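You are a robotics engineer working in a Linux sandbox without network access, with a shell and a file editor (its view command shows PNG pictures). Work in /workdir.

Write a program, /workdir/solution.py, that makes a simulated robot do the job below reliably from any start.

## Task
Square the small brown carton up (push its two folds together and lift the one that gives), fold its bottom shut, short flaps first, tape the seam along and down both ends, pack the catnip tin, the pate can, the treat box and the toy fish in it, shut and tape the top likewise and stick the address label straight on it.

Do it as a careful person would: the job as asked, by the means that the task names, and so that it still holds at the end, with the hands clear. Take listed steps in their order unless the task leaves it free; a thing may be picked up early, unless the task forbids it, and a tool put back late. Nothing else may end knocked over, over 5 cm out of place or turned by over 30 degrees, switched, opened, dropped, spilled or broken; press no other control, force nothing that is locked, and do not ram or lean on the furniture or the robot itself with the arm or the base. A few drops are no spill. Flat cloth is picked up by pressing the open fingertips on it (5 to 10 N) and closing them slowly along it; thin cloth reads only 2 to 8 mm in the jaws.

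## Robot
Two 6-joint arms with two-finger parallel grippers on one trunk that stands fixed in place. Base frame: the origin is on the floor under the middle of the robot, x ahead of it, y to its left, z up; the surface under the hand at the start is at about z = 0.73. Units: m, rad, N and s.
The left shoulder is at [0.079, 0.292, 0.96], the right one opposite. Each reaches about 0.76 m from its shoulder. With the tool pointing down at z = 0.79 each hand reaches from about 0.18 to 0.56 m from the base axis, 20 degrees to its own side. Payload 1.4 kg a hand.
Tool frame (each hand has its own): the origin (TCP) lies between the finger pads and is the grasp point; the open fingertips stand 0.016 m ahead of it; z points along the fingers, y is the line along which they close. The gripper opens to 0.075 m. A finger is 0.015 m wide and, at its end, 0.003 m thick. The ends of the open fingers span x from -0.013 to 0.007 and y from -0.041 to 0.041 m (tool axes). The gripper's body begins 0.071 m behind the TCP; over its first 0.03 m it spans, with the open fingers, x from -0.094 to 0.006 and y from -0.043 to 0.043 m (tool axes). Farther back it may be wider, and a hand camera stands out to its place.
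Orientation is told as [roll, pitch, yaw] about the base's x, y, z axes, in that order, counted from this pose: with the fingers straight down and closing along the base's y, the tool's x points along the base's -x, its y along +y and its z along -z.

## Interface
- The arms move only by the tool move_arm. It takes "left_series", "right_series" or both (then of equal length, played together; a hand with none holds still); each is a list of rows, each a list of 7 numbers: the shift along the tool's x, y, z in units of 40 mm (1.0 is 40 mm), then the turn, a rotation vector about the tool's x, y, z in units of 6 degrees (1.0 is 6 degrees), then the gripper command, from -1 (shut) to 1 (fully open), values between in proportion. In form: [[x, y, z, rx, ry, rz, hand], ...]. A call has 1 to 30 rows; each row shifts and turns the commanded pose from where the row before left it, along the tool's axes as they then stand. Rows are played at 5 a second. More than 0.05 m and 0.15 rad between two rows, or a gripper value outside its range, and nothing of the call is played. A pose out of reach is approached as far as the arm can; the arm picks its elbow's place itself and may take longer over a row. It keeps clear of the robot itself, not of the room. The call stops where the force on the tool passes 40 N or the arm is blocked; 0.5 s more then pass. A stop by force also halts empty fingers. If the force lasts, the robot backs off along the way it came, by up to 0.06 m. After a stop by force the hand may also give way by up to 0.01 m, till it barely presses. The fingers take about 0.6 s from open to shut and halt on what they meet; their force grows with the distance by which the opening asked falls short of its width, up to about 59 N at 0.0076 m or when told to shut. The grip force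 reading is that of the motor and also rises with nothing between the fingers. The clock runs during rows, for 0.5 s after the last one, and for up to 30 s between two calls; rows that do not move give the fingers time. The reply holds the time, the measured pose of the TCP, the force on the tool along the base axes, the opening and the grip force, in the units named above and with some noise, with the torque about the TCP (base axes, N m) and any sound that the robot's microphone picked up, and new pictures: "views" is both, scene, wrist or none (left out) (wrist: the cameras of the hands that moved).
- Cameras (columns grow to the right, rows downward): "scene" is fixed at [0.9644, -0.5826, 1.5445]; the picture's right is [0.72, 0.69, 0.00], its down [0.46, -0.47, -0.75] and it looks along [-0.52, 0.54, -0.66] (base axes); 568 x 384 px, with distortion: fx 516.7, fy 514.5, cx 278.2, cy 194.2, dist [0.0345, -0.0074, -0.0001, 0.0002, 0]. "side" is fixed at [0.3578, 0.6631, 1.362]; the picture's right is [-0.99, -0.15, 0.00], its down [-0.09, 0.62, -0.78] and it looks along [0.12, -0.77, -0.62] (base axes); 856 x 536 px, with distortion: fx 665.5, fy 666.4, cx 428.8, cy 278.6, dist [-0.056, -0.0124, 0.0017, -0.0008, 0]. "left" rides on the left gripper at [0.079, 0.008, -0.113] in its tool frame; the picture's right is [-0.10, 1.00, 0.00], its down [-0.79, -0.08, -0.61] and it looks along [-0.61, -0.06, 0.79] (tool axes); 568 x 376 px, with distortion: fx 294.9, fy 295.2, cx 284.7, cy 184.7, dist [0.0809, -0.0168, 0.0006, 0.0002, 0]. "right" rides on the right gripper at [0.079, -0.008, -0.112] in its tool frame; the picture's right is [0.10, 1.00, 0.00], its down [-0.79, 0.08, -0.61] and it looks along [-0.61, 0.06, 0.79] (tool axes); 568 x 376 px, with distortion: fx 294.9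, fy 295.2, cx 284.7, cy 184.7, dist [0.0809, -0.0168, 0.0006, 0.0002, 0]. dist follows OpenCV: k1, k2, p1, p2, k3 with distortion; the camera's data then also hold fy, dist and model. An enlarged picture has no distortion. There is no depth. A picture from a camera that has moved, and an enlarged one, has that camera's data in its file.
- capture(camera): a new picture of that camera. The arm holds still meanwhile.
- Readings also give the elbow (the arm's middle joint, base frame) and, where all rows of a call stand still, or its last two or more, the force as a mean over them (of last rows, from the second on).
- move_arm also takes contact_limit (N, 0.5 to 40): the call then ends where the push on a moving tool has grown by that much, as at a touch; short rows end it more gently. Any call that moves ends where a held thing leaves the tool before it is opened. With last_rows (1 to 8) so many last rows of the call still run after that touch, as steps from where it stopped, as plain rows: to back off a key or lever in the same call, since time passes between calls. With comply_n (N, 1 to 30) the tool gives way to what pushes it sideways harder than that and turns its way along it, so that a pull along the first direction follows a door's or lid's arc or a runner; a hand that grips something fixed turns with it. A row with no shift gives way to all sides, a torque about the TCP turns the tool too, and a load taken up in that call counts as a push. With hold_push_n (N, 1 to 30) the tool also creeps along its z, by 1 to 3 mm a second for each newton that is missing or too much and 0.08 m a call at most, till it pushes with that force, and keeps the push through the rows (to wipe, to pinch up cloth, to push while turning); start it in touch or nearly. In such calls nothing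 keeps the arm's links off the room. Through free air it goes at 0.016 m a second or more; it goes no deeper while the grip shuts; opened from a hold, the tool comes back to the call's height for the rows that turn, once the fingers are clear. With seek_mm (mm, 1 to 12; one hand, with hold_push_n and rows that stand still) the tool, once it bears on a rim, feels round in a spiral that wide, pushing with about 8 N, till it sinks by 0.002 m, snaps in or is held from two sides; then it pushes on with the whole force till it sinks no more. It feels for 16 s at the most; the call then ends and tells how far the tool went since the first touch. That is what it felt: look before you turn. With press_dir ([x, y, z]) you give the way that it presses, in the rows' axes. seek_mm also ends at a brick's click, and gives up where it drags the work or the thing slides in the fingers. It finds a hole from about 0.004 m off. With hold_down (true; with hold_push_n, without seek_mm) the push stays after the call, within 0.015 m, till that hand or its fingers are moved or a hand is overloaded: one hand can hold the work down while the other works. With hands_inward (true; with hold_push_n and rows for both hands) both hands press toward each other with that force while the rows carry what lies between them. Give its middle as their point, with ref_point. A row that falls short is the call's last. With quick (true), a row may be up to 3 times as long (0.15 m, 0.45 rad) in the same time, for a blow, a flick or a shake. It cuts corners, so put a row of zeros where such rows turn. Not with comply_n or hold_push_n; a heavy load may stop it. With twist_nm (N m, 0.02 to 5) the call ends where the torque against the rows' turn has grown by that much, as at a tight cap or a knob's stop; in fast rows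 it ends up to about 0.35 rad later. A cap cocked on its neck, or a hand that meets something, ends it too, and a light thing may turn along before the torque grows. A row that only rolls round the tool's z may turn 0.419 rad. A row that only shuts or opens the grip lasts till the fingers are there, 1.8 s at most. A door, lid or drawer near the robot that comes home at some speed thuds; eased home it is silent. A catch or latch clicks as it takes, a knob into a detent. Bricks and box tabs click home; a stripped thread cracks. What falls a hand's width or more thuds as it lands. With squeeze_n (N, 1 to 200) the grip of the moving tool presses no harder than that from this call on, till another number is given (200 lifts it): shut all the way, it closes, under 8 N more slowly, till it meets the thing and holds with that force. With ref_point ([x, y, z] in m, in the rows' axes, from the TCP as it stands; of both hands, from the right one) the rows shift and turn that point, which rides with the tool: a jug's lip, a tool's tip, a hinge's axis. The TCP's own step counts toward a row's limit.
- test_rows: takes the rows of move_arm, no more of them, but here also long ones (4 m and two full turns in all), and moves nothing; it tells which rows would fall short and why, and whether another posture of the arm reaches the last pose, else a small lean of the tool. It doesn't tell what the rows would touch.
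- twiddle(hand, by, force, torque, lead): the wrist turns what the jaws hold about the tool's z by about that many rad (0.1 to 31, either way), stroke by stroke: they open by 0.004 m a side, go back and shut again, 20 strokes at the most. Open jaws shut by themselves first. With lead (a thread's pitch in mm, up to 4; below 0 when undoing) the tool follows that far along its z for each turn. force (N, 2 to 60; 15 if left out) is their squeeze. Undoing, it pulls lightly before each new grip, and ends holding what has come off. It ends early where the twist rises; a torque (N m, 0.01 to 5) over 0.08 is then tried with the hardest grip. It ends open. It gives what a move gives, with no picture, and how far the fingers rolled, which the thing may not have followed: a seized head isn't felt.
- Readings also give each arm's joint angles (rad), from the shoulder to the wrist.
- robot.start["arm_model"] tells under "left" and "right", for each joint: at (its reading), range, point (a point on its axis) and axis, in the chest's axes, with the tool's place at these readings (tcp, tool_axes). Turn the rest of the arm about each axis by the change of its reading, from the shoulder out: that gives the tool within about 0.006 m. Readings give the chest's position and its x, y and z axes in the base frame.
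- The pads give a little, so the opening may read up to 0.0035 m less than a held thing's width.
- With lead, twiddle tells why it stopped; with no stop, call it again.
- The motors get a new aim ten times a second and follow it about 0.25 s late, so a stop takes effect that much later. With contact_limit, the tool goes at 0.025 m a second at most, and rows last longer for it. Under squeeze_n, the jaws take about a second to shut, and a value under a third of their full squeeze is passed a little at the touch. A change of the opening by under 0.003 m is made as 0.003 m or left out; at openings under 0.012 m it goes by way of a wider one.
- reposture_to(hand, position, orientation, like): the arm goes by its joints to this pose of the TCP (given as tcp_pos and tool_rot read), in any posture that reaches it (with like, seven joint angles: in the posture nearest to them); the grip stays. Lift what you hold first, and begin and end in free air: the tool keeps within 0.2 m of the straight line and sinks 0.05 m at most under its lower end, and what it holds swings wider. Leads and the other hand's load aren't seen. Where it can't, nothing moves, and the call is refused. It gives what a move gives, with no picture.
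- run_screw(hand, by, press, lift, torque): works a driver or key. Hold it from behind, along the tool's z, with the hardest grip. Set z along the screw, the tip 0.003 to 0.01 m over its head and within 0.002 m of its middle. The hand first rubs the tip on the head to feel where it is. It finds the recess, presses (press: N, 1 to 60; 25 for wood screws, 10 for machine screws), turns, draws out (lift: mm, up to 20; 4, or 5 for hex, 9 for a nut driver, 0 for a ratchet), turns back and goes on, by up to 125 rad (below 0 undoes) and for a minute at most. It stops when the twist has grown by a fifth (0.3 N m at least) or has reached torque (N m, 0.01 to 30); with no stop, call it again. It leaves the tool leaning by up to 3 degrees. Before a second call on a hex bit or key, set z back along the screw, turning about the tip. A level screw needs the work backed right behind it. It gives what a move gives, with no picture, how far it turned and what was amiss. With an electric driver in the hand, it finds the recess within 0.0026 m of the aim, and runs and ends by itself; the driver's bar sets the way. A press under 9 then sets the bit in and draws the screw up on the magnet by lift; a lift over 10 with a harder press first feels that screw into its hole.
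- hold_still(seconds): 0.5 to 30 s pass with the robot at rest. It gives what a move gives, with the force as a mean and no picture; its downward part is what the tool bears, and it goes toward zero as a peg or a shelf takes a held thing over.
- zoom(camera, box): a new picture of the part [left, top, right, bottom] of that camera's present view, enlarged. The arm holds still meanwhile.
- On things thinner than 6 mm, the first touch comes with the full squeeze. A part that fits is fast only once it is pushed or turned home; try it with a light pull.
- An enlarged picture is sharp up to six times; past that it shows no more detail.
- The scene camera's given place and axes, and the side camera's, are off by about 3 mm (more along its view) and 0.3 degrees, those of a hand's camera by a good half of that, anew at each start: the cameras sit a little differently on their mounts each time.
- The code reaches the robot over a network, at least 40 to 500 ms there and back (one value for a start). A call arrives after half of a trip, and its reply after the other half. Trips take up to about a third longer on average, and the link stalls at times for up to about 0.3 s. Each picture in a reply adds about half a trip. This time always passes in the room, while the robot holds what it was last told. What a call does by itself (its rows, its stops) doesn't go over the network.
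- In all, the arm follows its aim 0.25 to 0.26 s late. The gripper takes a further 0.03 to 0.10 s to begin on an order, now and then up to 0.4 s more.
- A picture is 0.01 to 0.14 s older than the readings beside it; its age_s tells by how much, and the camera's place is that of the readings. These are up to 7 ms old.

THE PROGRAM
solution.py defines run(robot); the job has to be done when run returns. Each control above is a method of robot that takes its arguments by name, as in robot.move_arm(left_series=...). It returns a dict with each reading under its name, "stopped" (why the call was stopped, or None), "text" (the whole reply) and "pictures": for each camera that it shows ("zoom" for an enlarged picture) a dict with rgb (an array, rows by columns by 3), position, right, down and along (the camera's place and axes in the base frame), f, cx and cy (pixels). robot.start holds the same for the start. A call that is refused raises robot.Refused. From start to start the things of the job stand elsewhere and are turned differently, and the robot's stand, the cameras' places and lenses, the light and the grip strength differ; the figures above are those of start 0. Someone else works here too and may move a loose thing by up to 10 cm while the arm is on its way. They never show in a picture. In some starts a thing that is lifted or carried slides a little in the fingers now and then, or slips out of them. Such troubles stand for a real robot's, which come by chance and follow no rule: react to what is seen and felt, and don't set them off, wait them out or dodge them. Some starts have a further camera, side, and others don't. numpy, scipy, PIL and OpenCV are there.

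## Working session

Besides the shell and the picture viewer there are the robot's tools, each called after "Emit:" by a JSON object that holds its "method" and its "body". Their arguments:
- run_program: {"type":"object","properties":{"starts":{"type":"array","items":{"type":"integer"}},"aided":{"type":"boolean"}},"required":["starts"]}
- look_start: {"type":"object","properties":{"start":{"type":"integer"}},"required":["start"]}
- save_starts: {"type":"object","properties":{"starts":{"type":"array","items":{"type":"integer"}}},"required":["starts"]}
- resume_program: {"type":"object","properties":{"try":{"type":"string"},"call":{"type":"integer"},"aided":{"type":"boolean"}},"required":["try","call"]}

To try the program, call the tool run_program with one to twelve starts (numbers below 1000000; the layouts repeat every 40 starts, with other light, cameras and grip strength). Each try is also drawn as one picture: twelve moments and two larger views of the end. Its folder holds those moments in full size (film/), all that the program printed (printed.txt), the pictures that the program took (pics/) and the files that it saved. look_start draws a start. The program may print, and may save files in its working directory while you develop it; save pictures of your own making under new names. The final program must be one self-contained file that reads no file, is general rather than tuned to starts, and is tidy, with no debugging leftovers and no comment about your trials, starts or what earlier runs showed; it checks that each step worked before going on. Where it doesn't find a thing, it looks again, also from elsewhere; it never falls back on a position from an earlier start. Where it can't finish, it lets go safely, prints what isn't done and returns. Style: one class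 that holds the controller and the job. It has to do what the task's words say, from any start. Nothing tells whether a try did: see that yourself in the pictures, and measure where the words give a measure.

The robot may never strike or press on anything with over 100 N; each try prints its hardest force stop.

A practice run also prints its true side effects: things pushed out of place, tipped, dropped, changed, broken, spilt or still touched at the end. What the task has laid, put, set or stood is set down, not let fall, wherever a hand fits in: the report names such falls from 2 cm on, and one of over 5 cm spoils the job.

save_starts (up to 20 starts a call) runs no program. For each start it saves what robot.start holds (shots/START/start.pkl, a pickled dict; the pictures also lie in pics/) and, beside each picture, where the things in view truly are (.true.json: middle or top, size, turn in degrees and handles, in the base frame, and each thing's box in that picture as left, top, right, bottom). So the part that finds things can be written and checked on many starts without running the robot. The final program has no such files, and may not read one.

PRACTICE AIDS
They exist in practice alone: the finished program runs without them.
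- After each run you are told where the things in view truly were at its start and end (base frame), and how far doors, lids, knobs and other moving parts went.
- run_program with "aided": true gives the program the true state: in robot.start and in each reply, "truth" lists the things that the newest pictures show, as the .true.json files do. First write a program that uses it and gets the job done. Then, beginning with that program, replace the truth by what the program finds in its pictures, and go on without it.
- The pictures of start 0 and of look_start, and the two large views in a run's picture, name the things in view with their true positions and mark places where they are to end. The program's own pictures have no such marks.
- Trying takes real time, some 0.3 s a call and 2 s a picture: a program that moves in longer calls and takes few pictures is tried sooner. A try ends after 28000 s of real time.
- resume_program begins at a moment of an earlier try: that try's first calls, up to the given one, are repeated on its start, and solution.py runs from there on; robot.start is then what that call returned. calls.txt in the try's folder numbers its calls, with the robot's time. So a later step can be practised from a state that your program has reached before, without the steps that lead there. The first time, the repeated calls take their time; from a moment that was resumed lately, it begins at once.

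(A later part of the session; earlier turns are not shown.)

View /workdir/pics/m.png

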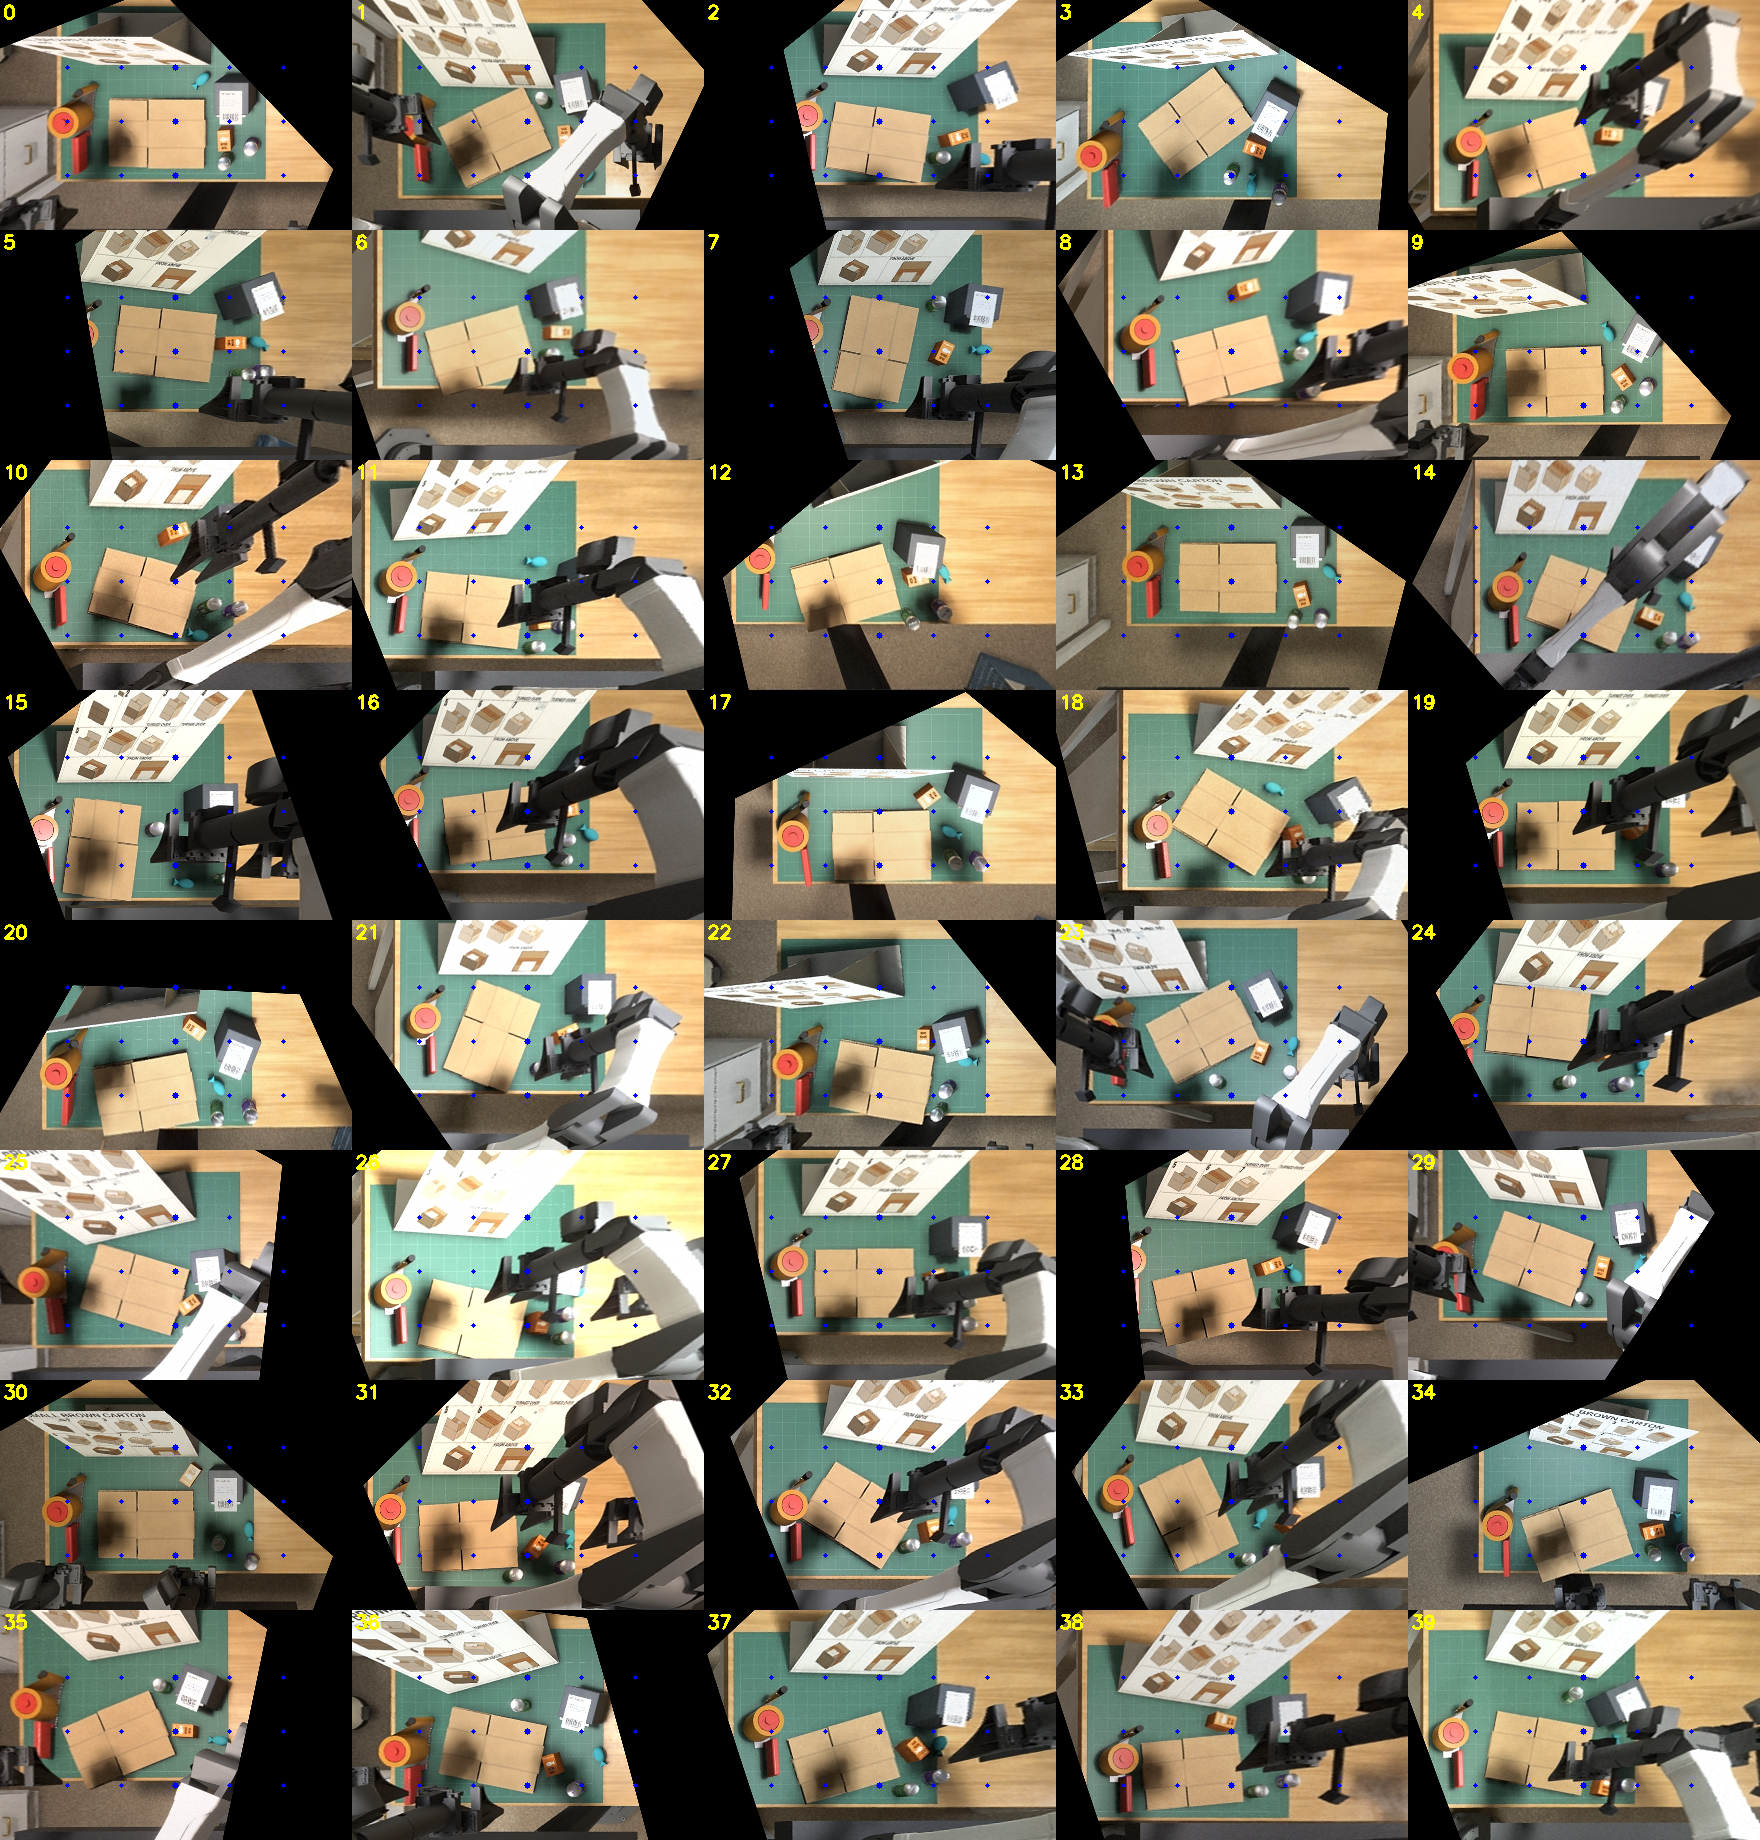

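```bash
cd /workdir && ls -la . src dev runs | head -150 && wc -l src/*.py dev/*.py
```

```text
.:
total 156
drwxr-xr-x  8 agent agent  4096 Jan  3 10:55 .
drwxr-xr-x 22 root  root   4096 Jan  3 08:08 ..
-rw-r--r--  1 agent agent   723 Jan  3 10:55 build.py
drwxr-xr-x  2 agent agent  4096 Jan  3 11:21 dev
-rw-r--r--  1 agent agent   247 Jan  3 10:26 f_.py
-rw-r--r--  1 agent agent  1182 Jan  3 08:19 geo.py
-rw-r--r--  1 agent agent  3195 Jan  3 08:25 grid.py
-rw-r--r--  1 agent agent  2186 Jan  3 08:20 kin.py
-rw-r--r--  1 agent agent    70 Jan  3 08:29 last.sh
-rw-r--r--  1 agent agent   732 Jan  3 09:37 lg.py
-rw-r--r--  1 agent agent  1194 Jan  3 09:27 lib.py
-rw-r--r--  1 agent agent  2774 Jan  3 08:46 mock.py
-rw-r--r--  1 agent agent   797 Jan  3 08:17 mont.py
drwxr-xr-x  2 agent agent  4096 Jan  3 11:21 pics
drwxr-xr-x 53 agent agent  4096 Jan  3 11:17 runs
drwxr-xr-x 42 agent agent  4096 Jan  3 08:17 shots
-rw-r--r--  1 agent agent   249 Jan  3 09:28 show.sh
-rw-r--r--  1 agent agent 61913 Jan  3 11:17 solution.py
drwxr-xr-x  2 agent agent  4096 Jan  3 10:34 src
drwxr-xr-x  3 agent agent  4096 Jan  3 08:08 start0
-rw-r--r--  1 agent agent   707 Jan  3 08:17 tab.py

dev:
total 492
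drwxr-xr-x 2 agent agent   4096 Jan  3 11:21 .
drwxr-xr-x 8 agent agent   4096 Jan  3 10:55 ..
-rw-r--r-- 1 agent agent   1140 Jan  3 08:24 a1.py
-rw-r--r-- 1 agent agent    971 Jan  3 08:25 a2.py
-rw-r--r-- 1 agent agent   1570 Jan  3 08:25 a3.py
-rw-r--r-- 1 agent agent   1615 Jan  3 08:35 a4.py
-rw-r--r-- 1 agent agent   2021 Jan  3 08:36 a5.py
-rw-r--r-- 1 agent agent   1919 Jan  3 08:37 a6.py
-rw-r--r-- 1 agent agent   1890 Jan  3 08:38 a7.py
-rw-r--r-- 1 agent agent    686 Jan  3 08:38 a8.py
-rw-r--r-- 1 agent agent    444 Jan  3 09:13 a9.py
-rw-r--r-- 1 agent agent 170723 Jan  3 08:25 cal.pkl
-rw-r--r-- 1 agent agent 114759 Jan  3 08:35 cal2.pkl
-rw-r--r-- 1 agent agent   2726 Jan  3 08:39 design.py
-rw-r--r-- 1 agent agent   6884 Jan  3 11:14 devlib.py
-rw-r--r-- 1 agent agent    926 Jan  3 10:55 draw.py
-rw-r--r-- 1 agent agent   2110 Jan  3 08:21 e1.py
-rw-r--r-- 1 agent agent    428 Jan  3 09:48 e10.py
-rw-r--r-- 1 agent agent   1584 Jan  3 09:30 e11.py
-rw-r--r-- 1 agent agent    702 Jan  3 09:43 e12.py
-rw-r--r-- 1 agent agent   1229 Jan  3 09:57 e13.py
-rw-r--r-- 1 agent agent   1213 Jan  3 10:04 e14.py
-rw-r--r-- 1 agent agent   1194 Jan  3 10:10 e15.py
-rw-r--r-- 1 agent agent    307 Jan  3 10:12 e16.py
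-rw-r--r-- 1 agent agent   1078 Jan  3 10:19 e17.py
-rw-r--r-- 1 agent agent   1015 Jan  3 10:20 e18.py
-rw-r--r-- 1 agent agent    959 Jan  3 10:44 e19.py
-rw-r--r-- 1 agent agent   2697 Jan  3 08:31 e1b.py
-rw-r--r-- 1 agent agent   2593 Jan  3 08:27 e2.py
-rw-r--r-- 1 agent agent    997 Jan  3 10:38 e20.py
-rw-r--r-- 1 agent agent    643 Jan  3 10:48 e21.py
-rw-r--r-- 1 agent agent   1928 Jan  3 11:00 e22.py
-rw-r--r-- 1 agent agent    597 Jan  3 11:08 e23.py
-rw-r--r-- 1 agent agent    733 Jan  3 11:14 e24.py
-rw-r--r-- 1 agent agent   1552 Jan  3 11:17 e25.py
-rw-r--r-- 1 agent agent   1339 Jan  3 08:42 e3.py
-rw-r--r-- 1 agent agent   1653 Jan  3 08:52 e4.py
-rw-r--r-- 1 agent agent   2880 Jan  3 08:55 e5.py
-rw-r--r-- 1 agent agent   1575 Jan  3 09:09 e6.py
-rw-r--r-- 1 agent agent   1597 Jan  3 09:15 e7.py
-rw-r--r-- 1 agent agent    934 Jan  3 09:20 e8.py
-rw-r--r-- 1 agent agent   1529 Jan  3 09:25 e9.py
-rw-r--r-- 1 agent agent    873 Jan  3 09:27 ov.py
-rw-r--r-- 1 agent agent   1105 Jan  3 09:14 search1.py
-rw-r--r-- 1 agent agent    919 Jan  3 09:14 search2.py
-rw-r--r-- 1 agent agent   1835 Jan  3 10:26 search3.py
-rw-r--r-- 1 agent agent   2222 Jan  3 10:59 search4.py
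-rw-r--r-- 1 agent agent   1762 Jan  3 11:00 search5.py
-rw-r--r-- 1 agent agent   1590 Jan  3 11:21 search6.py
-rw-r--r-- 1 agent agent  11088 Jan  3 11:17 steps.py
-rw-r--r-- 1 agent agent    910 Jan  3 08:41 t1.py

runs:
total 212
drwxr-xr-x 53 agent agent 4096 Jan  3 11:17 .
drwxr-xr-x  8 agent agent 4096 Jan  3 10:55 ..
drwxr-xr-x  4 agent agent 4096 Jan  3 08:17 003_start0
drwxr-xr-x  4 agent agent 4096 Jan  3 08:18 004_start0
drwxr-xr-x  4 agent agent 4096 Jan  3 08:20 005_start0
drwxr-xr-x  4 agent agent 4096 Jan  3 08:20 005_start27
drwxr-xr-x  4 agent agent 4096 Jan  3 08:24 006_start0
drwxr-xr-x  4 agent agent 4096 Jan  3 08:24 006_start13
drwxr-xr-x  4 agent agent 4096 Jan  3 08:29 007_start0
drwxr-xr-x  4 agent agent 4096 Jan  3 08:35 008_start0
drwxr-xr-x  4 agent agent 4096 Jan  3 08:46 009_start0
drwxr-xr-x  4 agent agent 4096 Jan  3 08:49 010_start0
drwxr-xr-x  4 agent agent 4096 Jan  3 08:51 011_start0
drwxr-xr-x  4 agent agent 4096 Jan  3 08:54 012_start0
drwxr-xr-x  4 agent agent 4096 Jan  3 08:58 013_start0
drwxr-xr-x  4 agent agent 4096 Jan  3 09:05 014_start0
drwxr-xr-x  4 agent agent 4096 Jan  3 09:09 015_start0
drwxr-xr-x  4 agent agent 4096 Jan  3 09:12 016_start0
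drwxr-xr-x  4 agent agent 4096 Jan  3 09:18 017_start0
drwxr-xr-x  4 agent agent 4096 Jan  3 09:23 018_start0
drwxr-xr-x  4 agent agent 4096 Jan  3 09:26 019_start0
drwxr-xr-x  4 agent agent 4096 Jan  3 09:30 020_start0
drwxr-xr-x  4 agent agent 4096 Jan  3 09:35 021_start0
drwxr-xr-x  4 agent agent 4096 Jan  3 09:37 022_start0
drwxr-xr-x  4 agent agent 4096 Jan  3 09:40 023_start0
drwxr-xr-x  4 agent agent 4096 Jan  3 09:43 024_start0
drwxr-xr-x  4 agent agent 4096 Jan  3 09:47 025_start0
drwxr-xr-x  4 agent agent 4096 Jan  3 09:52 026_start0
drwxr-xr-x  4 agent agent 4096 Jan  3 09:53 027_start0
drwxr-xr-x  4 agent agent 4096 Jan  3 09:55 028_start0
drwxr-xr-x  4 agent agent 4096 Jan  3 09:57 029_start0
drwxr-xr-x  4 agent agent 4096 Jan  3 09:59 030_start0
drwxr-xr-x  4 agent agent 4096 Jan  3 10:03 031_start0
drwxr-xr-x  4 agent agent 4096 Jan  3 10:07 032_start0
drwxr-xr-x  4 agent agent 4096 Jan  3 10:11 033_start0
drwxr-xr-x  4 agent agent 4096 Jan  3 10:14 034_start0
drwxr-xr-x  4 agent agent 4096 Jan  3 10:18 035_start0
drwxr-xr-x  4 agent agent 4096 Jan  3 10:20 036_start0
drwxr-xr-x  4 agent agent 4096 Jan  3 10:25 037_start0
drwxr-xr-x  4 agent agent 4096 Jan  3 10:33 038_start0
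drwxr-xr-x  4 agent agent 4096 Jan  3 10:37 039_start0
drwxr-xr-x  4 agent agent 4096 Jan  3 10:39 040_start0
drwxr-xr-x  4 agent agent 4096 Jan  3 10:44 041_start0
drwxr-xr-x  4 agent agent 4096 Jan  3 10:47 042_start0
drwxr-xr-x  4 agent agent 4096 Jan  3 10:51 043_start0
drwxr-xr-x  4 agent agent 4096 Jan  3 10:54 044_start0
drwxr-xr-x  4 agent agent 4096 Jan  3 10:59 045_start0
drwxr-xr-x  4 agent agent 4096 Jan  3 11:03 046_start0
drwxr-xr-x  4 agent agent 4096 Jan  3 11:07 047_start0
drwxr-xr-x  4 agent agent 4096 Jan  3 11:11 048_start0
drwxr-xr-x  4 agent agent 4096 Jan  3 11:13 049_start0
drwxr-xr-x  4 agent agent 4096 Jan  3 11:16 050_start0
drwxr-xr-x  4 agent agent 4096 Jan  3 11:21 051_start0

src:
total 52
drwxr-xr-x 2 agent agent 4096 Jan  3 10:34 .
drwxr-xr-x 8 agent agent 4096 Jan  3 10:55 ..
-rw-r--r-- 1 agent agent 3563 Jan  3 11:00 00_head.py
-rw-r--r-- 1 agent agent 7050 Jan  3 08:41 10_geometry.py
-rw-r--r-- 1 agent agent 2847 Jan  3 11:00 15_bodies.py
-rw-r--r-- 1 agent agent 5377 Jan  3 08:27 20_pictures.py
-rw-r--r-- 1 agent agent 7946 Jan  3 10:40 50_control.py
-rw-r--r-- 1 agent agent 5091 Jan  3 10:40 55_planning.py
-rw-r--r-- 1 agent agent 2619 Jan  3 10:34 60_looking.py
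    66 src/00_head.py
   189 src/10_geometry.py
    57 src/15_bodies.py
   102 src/20_pictures.py
   144 src/50_control.py
   101 src/55_planning.py
    42 src/60_looking.py
    19 dev/a1.py
    18 dev/a2.py
    24 dev/a3.py
    26 dev/a4.py
    32 dev/a5.py
    29 dev/a6.py
    24 dev/a7.py
    11 dev/a8.py
     6 dev/a9.py
    43 dev/design.py
    98 dev/devlib.py
    19 dev/draw.py
    37 dev/e1.py
     9 dev/e10.py
    20 dev/e11.py
    13 dev/e12.py
    15 dev/e13.py
    14 dev/e14.py
    15 dev/e15.py
     6 dev/e16.py
    15 dev/e17.py
    11 dev/e18.py
    13 dev/e19.py
    47 dev/e1b.py
    38 dev/e2.py
    11 dev/e20.py
     8 dev/e21.py
    21 dev/e22.py
     7 dev/e23.py
     8 dev/e24.py
    19 dev/e25.py
    23 dev/e3.py
    24 dev/e4.py
    35 dev/e5.py
    23 dev/e6.py
    22 dev/e7.py
    13 dev/e8.py
    18 dev/e9.py
    11 dev/ov.py
    19 dev/search1.py
    14 dev/search2.py
    30 dev/search3.py
    43 dev/search4.py
    30 dev/search5.py
    29 dev/search6.py
   138 dev/steps.py
    15 dev/t1.py
  1864 total
```

```bash
cd /workdir && cat src/00_head.py src/10_geometry.py src/15_bodies.py src/20_pictures.py
```

```text
"""Erect, tape, pack, close and label a small carton with two soft arms.

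All places are in a frame fixed to the grid of the cutting mat; it is square to the base frame and
within a few millimetres of it. The grid also calibrates the arms and the cameras.
"""
import contextlib
import itertools
import re

import cv2
import numpy as np
from scipy.optimize import least_squares, nnls
from scipy.spatial.distance import cdist
from scipy.spatial.transform import Rotation

LEFT, RIGHT = HANDS = ("left", "right")
SIGN = {LEFT: 1.0, RIGHT: -1.0}
OTHER = {LEFT: RIGHT, RIGHT: LEFT}
X, Y, Z = np.eye(3)
DOWN = np.diag([-1.0, 1.0, -1.0])

# Arm. The joints are azimuth, shoulder, elbow, wrist pitch, wrist yaw and roll.
UPPER_ARM, FOREARM, FOREARM_BEND, WRIST = 0.264, 0.25224, 0.24017, 0.074
WRIST_TO_TCP = np.array([0.0439, 0.0, 0.1663])
JOINT_LOW = np.array([-2.5, -1.53, 0.38, -1.53, -1.53, -2.05])
JOINT_HIGH = np.array([2.5, 2.05, 3.05, 1.53, 1.53, 2.05])
JOINT_REACH = np.array([0.5, 0.5, 0.4, 0.27, 0.2, 0.12])
PARKED = np.array([0.45, -0.1, 1.5, 1.2, 0.0, 0.0])
EASY_MARGIN, EASY_GAP = 0.2, 0.02
STIFFNESS = np.array([80.0, 80.0, 80.0, 10.0, 10.0, 10.0])
FRICTION = np.array([0.0058, 0.005, 0.0025, 0.0095, 0.012, 0.011])  # rad of lag with no load
FRICTION_PER_NM = np.array([0.002, 0.0019, 0.0023, 0.006, 0.005, 0.005])
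SAG = np.array([0.0, -0.0006, 0.0, -0.003, -0.0045, 0.0])
BACKLASH = np.array([0.0031, 0.0015, 0.0012, 0.0013, 0.0008, 0.0012])
FLEX = np.array([0.0007, 0.0007, 0.0006, 0.008, 0.01, 0.01])
TWIST_LIMIT = 0.15  # the readings follow the arm's base error only up to this change of a joint
TIP, FULL_OPENING = 0.016, 0.075
LINK_RADIUS, LINK_BERTH = 0.042, 0.03
FINGER_BALLS = 0.001 * np.array([
    (-1, 1, 12, 4), (-3, 1, 1, 7), (-2, 4, -18, 8), (-13, 4, -20, 8), (-5, 9, -42, 11), (-26, 8, -47, 11),
    (-7, 19, -66, 14), (-45, 19, -67, 13), (-82, 18, -69, 11)])
BODY_BALLS = 0.001 * np.array([
    (-3, 43, -79, 13), (-3, -43, -79, 13), (-85, 43, -79, 13), (-85, -43, -79, 13), (-8, 0, -83, 15),
    (-80, 0, -92, 19), (-44, 35, -81, 13), (-44, -35, -81, 13),
    (-44, 0, -105, 33), (-44, 0, -138, 32), (-44, 0, -170, 33), (25, 5, -118, 9), (58, 7, -123, 9), (92, 9, -130, 18)])
SURVEY = np.array([  # postures of the left arm for looking over the bench; the right arm mirrors them
    (-0.5, 0.7, 1.0, 1.4, 0.3, -0.4), (-0.3, 0.9, 0.6, 1.3, -0.5, -0.4), (-0.1, 0.0, 2.3, 0.3, -0.5, 0.5),
    (-0.2, -0.1, 2.4, 0.2, -0.2, 0.3), (-0.1, 0.5, 1.8, 0.1, -0.7, -0.8), (-0.1, 0.7, 1.4, 1.3, -1.1, -1.6),
    (0.3, 0.7, 1.5, 1.3, -1.0, -1.3), (0.2, 0.7, 1.3, 1.4, -0.4, -1.4), (-0.5, 0.9, 0.9, 1.4, 0.5, 1.5),
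    (-0.4, 0.8, 0.9, 1.3, 0.2, 1.8), (-0.7, 0.2, 2.2, 0.6, 0.8, 1.6), (-0.7, 0.0, 2.5, 0.0, 0.5, 1.8)])

# Bench.
MAT, GRID = 0.732, 0.05
WORK_CENTRE = np.array([0.45, 0.0, 0.85])

# Carton.
LENGTH, WIDTH, BOARD, FLAP, SLOT = 0.21, 0.15, 0.0035, 0.076, 0.002
LONG_HINGE, SHORT_HINGE = 0.0507, 0.047

# Tape gun, in a frame at the middle of its handle with x toward the roller and z along the roll's axis.
ROLL, ROLLER, ROLLER_RADIUS = np.array([0.13, 0.027, 0]), np.array([0.238, -0.033, 0]), 0.012
GUN_WEIGHT, GUN_BALANCE = 4.0, np.array([0.108, 0.015, 0])
GUN_PARTS = (((0.005, 0, 0), (0.065, 0.011, 0.015)), ((0.13, 0.027, 0), (0.053, 0.053, 0.029)),
             ((0.218, -0.015, 0), (0.033, 0.03, 0.029)))
GUN_BALLS = 0.001 * np.array([(-45, 0, 0, 17), (-15, 0, 0, 17), (110, 7, 0, 34), (150, 7, 0, 34), (110, 47, 0, 34),
                              (150, 47, 0, 34), (195, -5, 0, 28), (232, -25, 14, 20), (232, -25, -14, 20)])


class Trouble(Exception):
    """A step of the job could not be done."""


# ---------------------------------------------------------------- geometry

def vec(*values):
    return np.array(values, float)


def unit(v):
    return np.asarray(v, float) / np.linalg.norm(v)


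def heading(angle):
    return vec(np.cos(angle), np.sin(angle), 0)


def wrap(angle, period=2 * np.pi):
    return (angle + period / 2) % period - period / 2


def rot(v):
    return cv2.Rodrigues(np.asarray(v, float))[0]


def rotvec(R):
    return Rotation.from_matrix(R).as_rotvec()


def pose(p=(0, 0, 0), R=np.eye(3)):
    T = np.eye(4)
    T[:3, :3], T[:3, 3] = R, p
    return T


def inverse(T):
    return pose(-T[:3, :3].T @ T[:3, 3], T[:3, :3].T)


def apply(T, points):
    return np.asarray(points, float) @ T[:3, :3].T + T[:3, 3]


def shifted(T, by):
    return pose(T[:3, 3] + by, T[:3, :3])


def blend(A, B, t):
    turn = rotvec(A[:3, :3].T @ B[:3, :3])
    return pose(A[:3, 3] + t * (B - A)[:3, 3], A[:3, :3] @ rot(t * turn))


def apart(A, B):
    """Distance and angle between two poses."""
    cosine = (np.trace(A[:3, :3].T @ B[:3, :3]) - 1) / 2
    return np.linalg.norm((A - B)[:3, 3]), np.arccos(np.clip(cosine, -1, 1))


def tool(tip, along, closing):
    """Tool pose with the fingertips at `tip`, the fingers `along` and the jaws `closing`."""
    z = unit(along)
    x = unit(np.cross(closing, z))
    return pose(tip - TIP * z, np.stack([x, np.cross(z, x), z], 1))


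# ---------------------------------------------------------------- kinematics

def chain(hand, q):
    """Tool pose, and a point on each joint's axis with that axis."""
    out, across = heading(q[0]), heading(q[0] + np.pi / 2)

    def link(angle):
        return out * np.sin(angle) + Z * np.cos(angle)

    base = vec(0.06, 0.3 * SIGN[hand], 0.96)
    shoulder = base + 0.02 * out
    elbow = shoulder + UPPER_ARM * link(q[1])
    wrist = elbow + FOREARM * link(q[1] + q[2] - FOREARM_BEND)
    ahead, hinge = link(q[1:4].sum()), link(q[1:4].sum() - np.pi / 2)
    centre = wrist + WRIST * ahead
    z = ahead * np.cos(q[4]) + across * np.sin(q[4])
    side = across * np.cos(q[4]) - ahead * np.sin(q[4])
    c, s = np.cos(q[5]), np.sin(q[5])
    R = np.stack([side * s - hinge * c, side * c + hinge * s, z], 1)
    return (pose(centre + R @ WRIST_TO_TCP, R),
            np.array([base, shoulder, elbow, wrist, centre, centre]),
            np.array([Z, across, across, across, hinge, z]))


def joints_for(hand, T):
    """Joint angles for a tool pose; they lie outside their ranges where it is out of reach."""
    R = T[:3, :3]
    centre = T[:3, 3] - R @ WRIST_TO_TCP - vec(0.06, 0.3 * SIGN[hand], 0.96)
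    azimuth = np.arctan2(centre[1], centre[0])
    out, across = heading(azimuth), heading(azimuth + np.pi / 2)
    pitch = np.arctan2(R[:, 2] @ out, R[2, 2]) % (2 * np.pi)
    hinge = Z * np.sin(pitch) - out * np.cos(pitch)
    r, h = centre @ out - 0.02 - WRIST * np.sin(pitch), centre[2] - WRIST * np.cos(pitch)
    c = (r * r + h * h - UPPER_ARM ** 2 - FOREARM ** 2) / (2 * UPPER_ARM * FOREARM)
    bend = np.arccos(max(c, -1)) if c < 1 else -np.sqrt(2 * (c - 1))
    shoulder = np.arctan2(r, h) - np.arctan2(FOREARM * np.sin(bend), UPPER_ARM + FOREARM * np.cos(bend))
    elbow = bend + FOREARM_BEND
    return vec(azimuth, shoulder, elbow, pitch - shoulder - elbow,
               np.arcsin(np.clip(R[:, 2] @ across, -1, 1)), np.arctan2(R[:, 1] @ hinge, -R[:, 0] @ hinge))


def joint_margin(q):
    return np.min(np.minimum(q - JOINT_LOW, JOINT_HIGH - q))


def jacobian(hand, q, point=(0, 0, 0)):
    """Motion of a point of the tool, and the tool's turn, for each joint."""
    T, points, axes = chain(hand, q)
    return np.vstack([np.cross(axes, apply(T, point) - points).T, axes.T])


def own_weight(hand, q):
    """Torque of the arm's own weight on each joint."""
    _, p, axes = chain(hand, q)
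    centres = np.array([p[0], (p[1] + p[2]) / 2, (p[2] + p[3]) / 2, (p[3] + p[4]) / 2 + 0.03 * axes[4],
                        p[4], p[4] + 0.08 * axes[5]])
    weights = 9.81 * np.triu(np.tile([0, 1.3, 0.95, 0.45, 0.4, 0.65], (6, 1)))
    moments = weights @ centres - weights.sum(1)[:, None] * p
    return axes[:, 1] * moments[:, 0] - axes[:, 0] * moments[:, 1]


def base_error(hand, q, twist):
    """The shift and turn of the whole arm that its readings leave out in this posture."""
    speed = np.r_[twist[:3] + np.cross(twist[3:], chain(hand, q)[0][:3, 3] - WORK_CENTRE), twist[3:]]
    J = jacobian(hand, q)
    change = abs(J.T @ np.linalg.solve(J @ J.T + 1e-6 * np.eye(6), speed)).max()
    part = twist * TWIST_LIMIT / max(change, TWIST_LIMIT)
    return pose(WORK_CENTRE + part[:3], rot(part[3:])) @ pose(-WORK_CENTRE)


def link_errors(hand, q, errors):
    return errors[:6] + FLEX * (1 + errors[15]) * own_weight(hand, q)


def true_pose(hand, q, errors):
    """Tool pose at joint readings q. The errors are joint offsets, base twist, shift and extra flex."""
    return pose(errors[12:15]) @ base_error(hand, q, errors[6:12]) @ chain(hand, q + link_errors(hand, q, errors))[0]


def true_joints(hand, T, errors):
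    """Joint readings at which the tool truly has this pose."""
    T = shifted(T, -errors[12:15])
    q = joints_for(hand, shifted(T, -errors[6:9])) - errors[:6]
    for _ in range(3):
        q = joints_for(hand, inverse(base_error(hand, q, errors[6:12])) @ T) - link_errors(hand, q, errors)
    return q


def fit_arm(hand, sights, mount, grid_shift):
    """An arm's errors and its camera's mount, from joint readings with camera poses on the grid."""
    spread = np.r_[0.01, 0.015, 0.015, 0.07, 0.07, 0.07, [0.02] * 3, [0.012] * 3, 0.006, 0.006, 0.003, 0.3,
                   [0.0017] * 3, [0.003] * 3]
    usual = np.r_[np.zeros(12), grid_shift, np.zeros(7)]
    floor = np.diag([0.0025] * 3 + [0.0006] * 3) ** 2
    weights = [np.linalg.inv(np.linalg.cholesky(np.linalg.inv(information) + floor)) for _, _, information in sights]

    def mounted(x):
        return pose(x[16:19]) @ mount @ pose(R=rot(x[19:]))

    def misfit(x, rough):
        rows = []
        for (q, camera, _), weight in zip(sights, weights):
            T = true_pose(hand, q, x)
            model = T @ mounted(x)
            turn, slip = rotvec(camera[:3, :3] @ model[:3, :3].T), (camera - model)[:3, 3]
            if rough:
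                unread = (T - chain(hand, q)[0])[:3, 3] - grid_shift
                rows.append(np.r_[turn / 0.005, unread[:2] / 0.012, slip[2] / 0.002])
            else:
                rows.append(weight @ np.r_[turn, wrap(slip[:2], GRID), slip[2]])
        return np.r_[np.ravel(rows), (x - usual) / spread]

    x = usual
    for rough, loss in ((True, "soft_l1"), (False, "soft_l1"), (False, "cauchy")):
        x = least_squares(misfit, x, args=(rough,), loss=loss, f_scale=2, x_scale=spread, max_nfev=30).x
    return x[:16], mounted(x)


def read_pose(reply, hand):
    turn = Rotation.from_euler("xyz", reply[hand + "_tool_rot"]).as_matrix()
    return pose(reply[hand + "_tcp_pos"], turn @ DOWN)


# ---------------------------------------------------------------- bodies
# Arms and what they hold are balls (x, y, z, radius); other things are boxes (pose, half size).

def hand_balls(hand, opening):
    """Balls that cover a gripper and its camera, in the tool's frame, fingertips first."""
    finger = FINGER_BALLS + vec(0, opening / 2, 0, 0)
    return np.vstack([np.stack([finger, finger * vec(1, -1, 1, 1)], 1).reshape(-1, 4),
                      BODY_BALLS * vec(1, SIGN[hand], 1, 1)])


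def placed(T, balls):
    return np.column_stack([apply(T, balls[:, :3]), balls[:, 3]])


def arm_balls(hand, q, carried):
    """Balls that cover an arm in posture q, with those that its tool carries first."""
    T, points, axes = chain(hand, q)
    steps = np.arange(6)[:, None] / 5
    links = np.vstack([points[4] + np.outer((0.045, 0.072), axes[4]), points[3] + steps * (points[2] - points[3]),
                       points[2] + steps[1:] * (points[1] - points[2])])
    return np.vstack([placed(T, carried), np.column_stack([links, [0.034] * 2 + [LINK_RADIUS] * 11])])


def ball_gaps(balls, boxes):
    """The gap between each ball and the box nearest to it."""
    frames, halves = (np.array(part) for part in zip(*boxes))
    beyond = abs((balls[None, :, :3] - frames[:, None, :3, 3]) @ frames[:, :3, :3]) - halves[:, None]
    return (np.linalg.norm(np.maximum(beyond, 0), axis=2) + np.minimum(beyond.max(2), 0)).min(0) - balls[:, 3]


def gap_between(a, b):
    """The gap between two arms, less the berth that the robot itself keeps round their links."""
    radii = [balls[:, 3] + LINK_BERTH * (balls[:, 3] == LINK_RADIUS) for balls in (a, b)]
    return np.min(cdist(a[:, :3], b[:, :3]) - radii[0][:, None] - radii[1])


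def gun_boxes(T):
    return [(T @ pose(centre), vec(*half)) for centre, half in GUN_PARTS]


def carton_panels(K, shear, flaps):
    """The four walls, then the flaps of the upper end, then those of the lower end, long and short in turn.

    K has x along the long walls and z toward the upper end. A panel's x runs round the carton and its y outward.
    """
    c, s = np.cos(shear), np.sin(shear)
    long = pose((WIDTH / 2 * c, -WIDTH / 2 * s - BOARD / 2, 0), rot(np.pi * Z)), LENGTH / 2, LONG_HINGE
    short = pose((LENGTH / 2 + BOARD / 2 * s, BOARD / 2 * c, 0), rot(-shear * Z)), WIDTH / 2, SHORT_HINGE
    sides = [(K @ half_turn @ T, half, hinge) for half_turn in (np.eye(4), np.diag([-1.0, -1, 1, 1]))
             for T, half, hinge in (long, short)]
    panels = [(T, vec(half, BOARD / 2, hinge)) for T, half, hinge in sides]
    for end, angles in zip((1, -1), flaps):
        panels += [(T @ pose(end * hinge * Z, rot(end * angle * X)) @ pose(end * FLAP / 2 * Z),
                    vec(half - SLOT, BOARD / 2, FLAP / 2)) for (T, half, hinge), angle in zip(sides, angles)]
    return panels


# ---------------------------------------------------------------- pictures

def stated_pose(picture):
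    axes = np.stack([picture["right"], picture["down"], picture["along"]], 1)
    return pose(picture["position"], Rotation.from_matrix(axes).as_matrix())


def rays(picture, pixels):
    """Rays through pixels, in the camera's axes."""
    lens = np.array([[picture["f"], 0, picture["cx"]], [0, picture.get("fy", picture["f"]), picture["cy"]],
                     [0, 0, 1]])
    xy = cv2.undistortPoints(np.asarray(pixels, float).reshape(-1, 1, 2), lens,
                             np.asarray(picture.get("dist", np.zeros(5)), float)).reshape(-1, 2)
    return np.c_[xy, np.ones(len(xy))]


def project(picture, points):
    """Pixels of points; those behind or far beside the camera fall outside the picture."""
    p = apply(inverse(picture["pose"]), points)
    depth = np.maximum(p[..., 2], 1e-4)
    x, y = p[..., 0] / depth, p[..., 1] / depth
    k1, k2, p1, p2 = picture.get("dist", np.zeros(5))[:4]
    x, y = np.clip(x, -4, 4), np.clip(y, -4, 4)
    r2 = np.minimum(x * x + y * y, 2.0)
    gain = 1 + k1 * r2 + k2 * r2 * r2
    u = x * gain + 2 * p1 * x * y + p2 * (r2 + 2 * x * x)
    v = y * gain + 2 * p2 * x * y + p1 * (r2 + 2 * y * y)
    return np.stack([picture["f"] * u + picture["cx"], picture.get("fy", picture["f"]) * v + picture["cy"]], -1)


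def mat_mask(rgb):
    hue, sat, val = cv2.split(cv2.cvtColor(cv2.GaussianBlur(rgb, (0, 0), 1.2), cv2.COLOR_RGB2HSV))
    return ((hue > 52) & (hue < 90) & (sat > 30) & (sat < 190) & (val > 25)).astype(np.uint8)


def grid_ridges(picture):
    """Rays to points on the mat's lines, and the normal of the plane through each bit of line."""
    mask = cv2.morphologyEx(mat_mask(picture["rgb"]), cv2.MORPH_CLOSE, np.ones((3, 3)))
    mask = cv2.erode(mask, np.ones((9, 9)), borderValue=0) > 0
    if mask.sum() < 500:
        return None
    grey = cv2.GaussianBlur(np.log(picture["rgb"].astype(np.float32).sum(2) + 20), (0, 0), 1.3)
    gx, gy = (cv2.Sobel(grey, cv2.CV_32F, *order) / 8 for order in ((1, 0), (0, 1)))
    xx, yy, xy = (cv2.Sobel(grey, cv2.CV_32F, *order) / 4 for order in ((2, 0), (0, 2), (1, 1)))
    a, b, c = (cv2.GaussianBlur(term * mask, (0, 0), 3.5)
               for term in (xx * xx + xy * xy, xy * (xx + yy), yy * yy + xy * xy))
    angle = np.arctan2(2 * b, a - c) / 2
    nx, ny = np.cos(angle), np.sin(angle)
    curve = xx * nx * nx + 2 * xy * nx * ny + yy * ny * ny
    step = -(gx * nx + gy * ny) / np.minimum(curve, -1e-6)
    noise = np.median(np.abs(xx + yy - curve)[mask])
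    on = mask & (curve < -max(4 * noise, 0.002)) & (abs(step) < 0.55) & (np.hypot(2 * b, a - c) > (a + c) / 2)
    if on.sum() < 150:
        return None
    pixels = np.argwhere(on)[:, ::-1] + np.c_[nx[on], ny[on]] * step[on][:, None]
    to_points = rays(picture, pixels)
    normals = np.cross(to_points, rays(picture, pixels + np.c_[-ny[on], nx[on]]))
    return to_points, normals / np.linalg.norm(normals, axis=1)[:, None]


def pose_on_grid(picture, guess, pivot):
    """Camera pose that puts the mat's lines on multiples of GRID, and its information matrix.

    The guess may be turned some degrees about `pivot`; the nearest grid cell is taken.
    """
    ridges = grid_ridges(picture)
    if ridges is None:
        return None
    to_points, normals = ridges
    R, each = guess[:3, :3], np.arange(len(normals))
    for scale in (0.15, 0.1, 0.07, 0.05, 0.04, 0.03, 0.03):
        n = normals @ R.T
        runs = np.argmin(abs(n[:, :2]), 1)
        error, slope = n[each, runs], np.cross(n, np.eye(3)[runs])
        weight = (abs(n[each, 1 - runs]) > 0.3) / (1 + (error / scale) ** 2) ** 2
        R = rot(np.linalg.solve(slope.T @ (slope * weight[:, None]) + np.eye(3) / 2, -slope.T @ (weight * error))) @ R
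    steep = -(to_points @ R.T)[:, 2] / np.linalg.norm(to_points, axis=1)
    keep = (abs(error) < 0.12) & (steep > 0.35)
    to_points, axis, steep, each = to_points[keep], 1 - runs[keep], steep[keep], np.arange(keep.sum())
    if min((axis == 0).sum(), (axis == 1).sum()) < 50:
        return None
    eye = pivot + R @ guess[:3, :3].T @ (guess[:3, 3] - pivot)
    d = to_points @ R.T
    heights = eye[2] - MAT + np.arange(-0.03, 0.03, 0.001)
    waves = np.exp(2j * np.pi / GRID * (eye[axis] - heights[:, None] * d[each, axis] / d[:, 2])) * steep ** 2
    phases = np.array([waves[:, axis == a].sum(1) for a in (0, 1)])
    best = np.argmax(abs(phases).sum(0))
    eye = np.r_[eye[:2] - np.angle(phases[:, best]) * GRID / (2 * np.pi), MAT + heights[best]]
    for scale in (6, 4, 3, 2, 1.5, 1, 0.7, 0.7, 0.7):
        d, height = to_points @ R.T, eye[2] - MAT
        aside = np.round((eye[axis] - height * d[each, axis] / d[:, 2]) / GRID) * GRID - eye[axis]
        n = (np.eye(3)[axis] * height + np.outer(aside, Z)) / np.hypot(height, aside)[:, None]
        gain = picture["f"] / np.linalg.norm((n @ R)[:, :2], axis=1)
        error = (n * d).sum(1) * gain
        slope = np.c_[np.cross(d, n), -n * d[:, 2:] / height] * gain[:, None]
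        weight = 1 / (1 + (error / scale) ** 2) ** 2
        information = slope.T @ (slope * weight[:, None]) + np.eye(6)
        step = np.linalg.solve(information, -slope.T @ (weight * error))
        R, eye = rot(step[:3]) @ R, eye + step[3:]
    return (pose(eye, R), information) if np.mean(abs(error) < 1) > 0.75 else None
```

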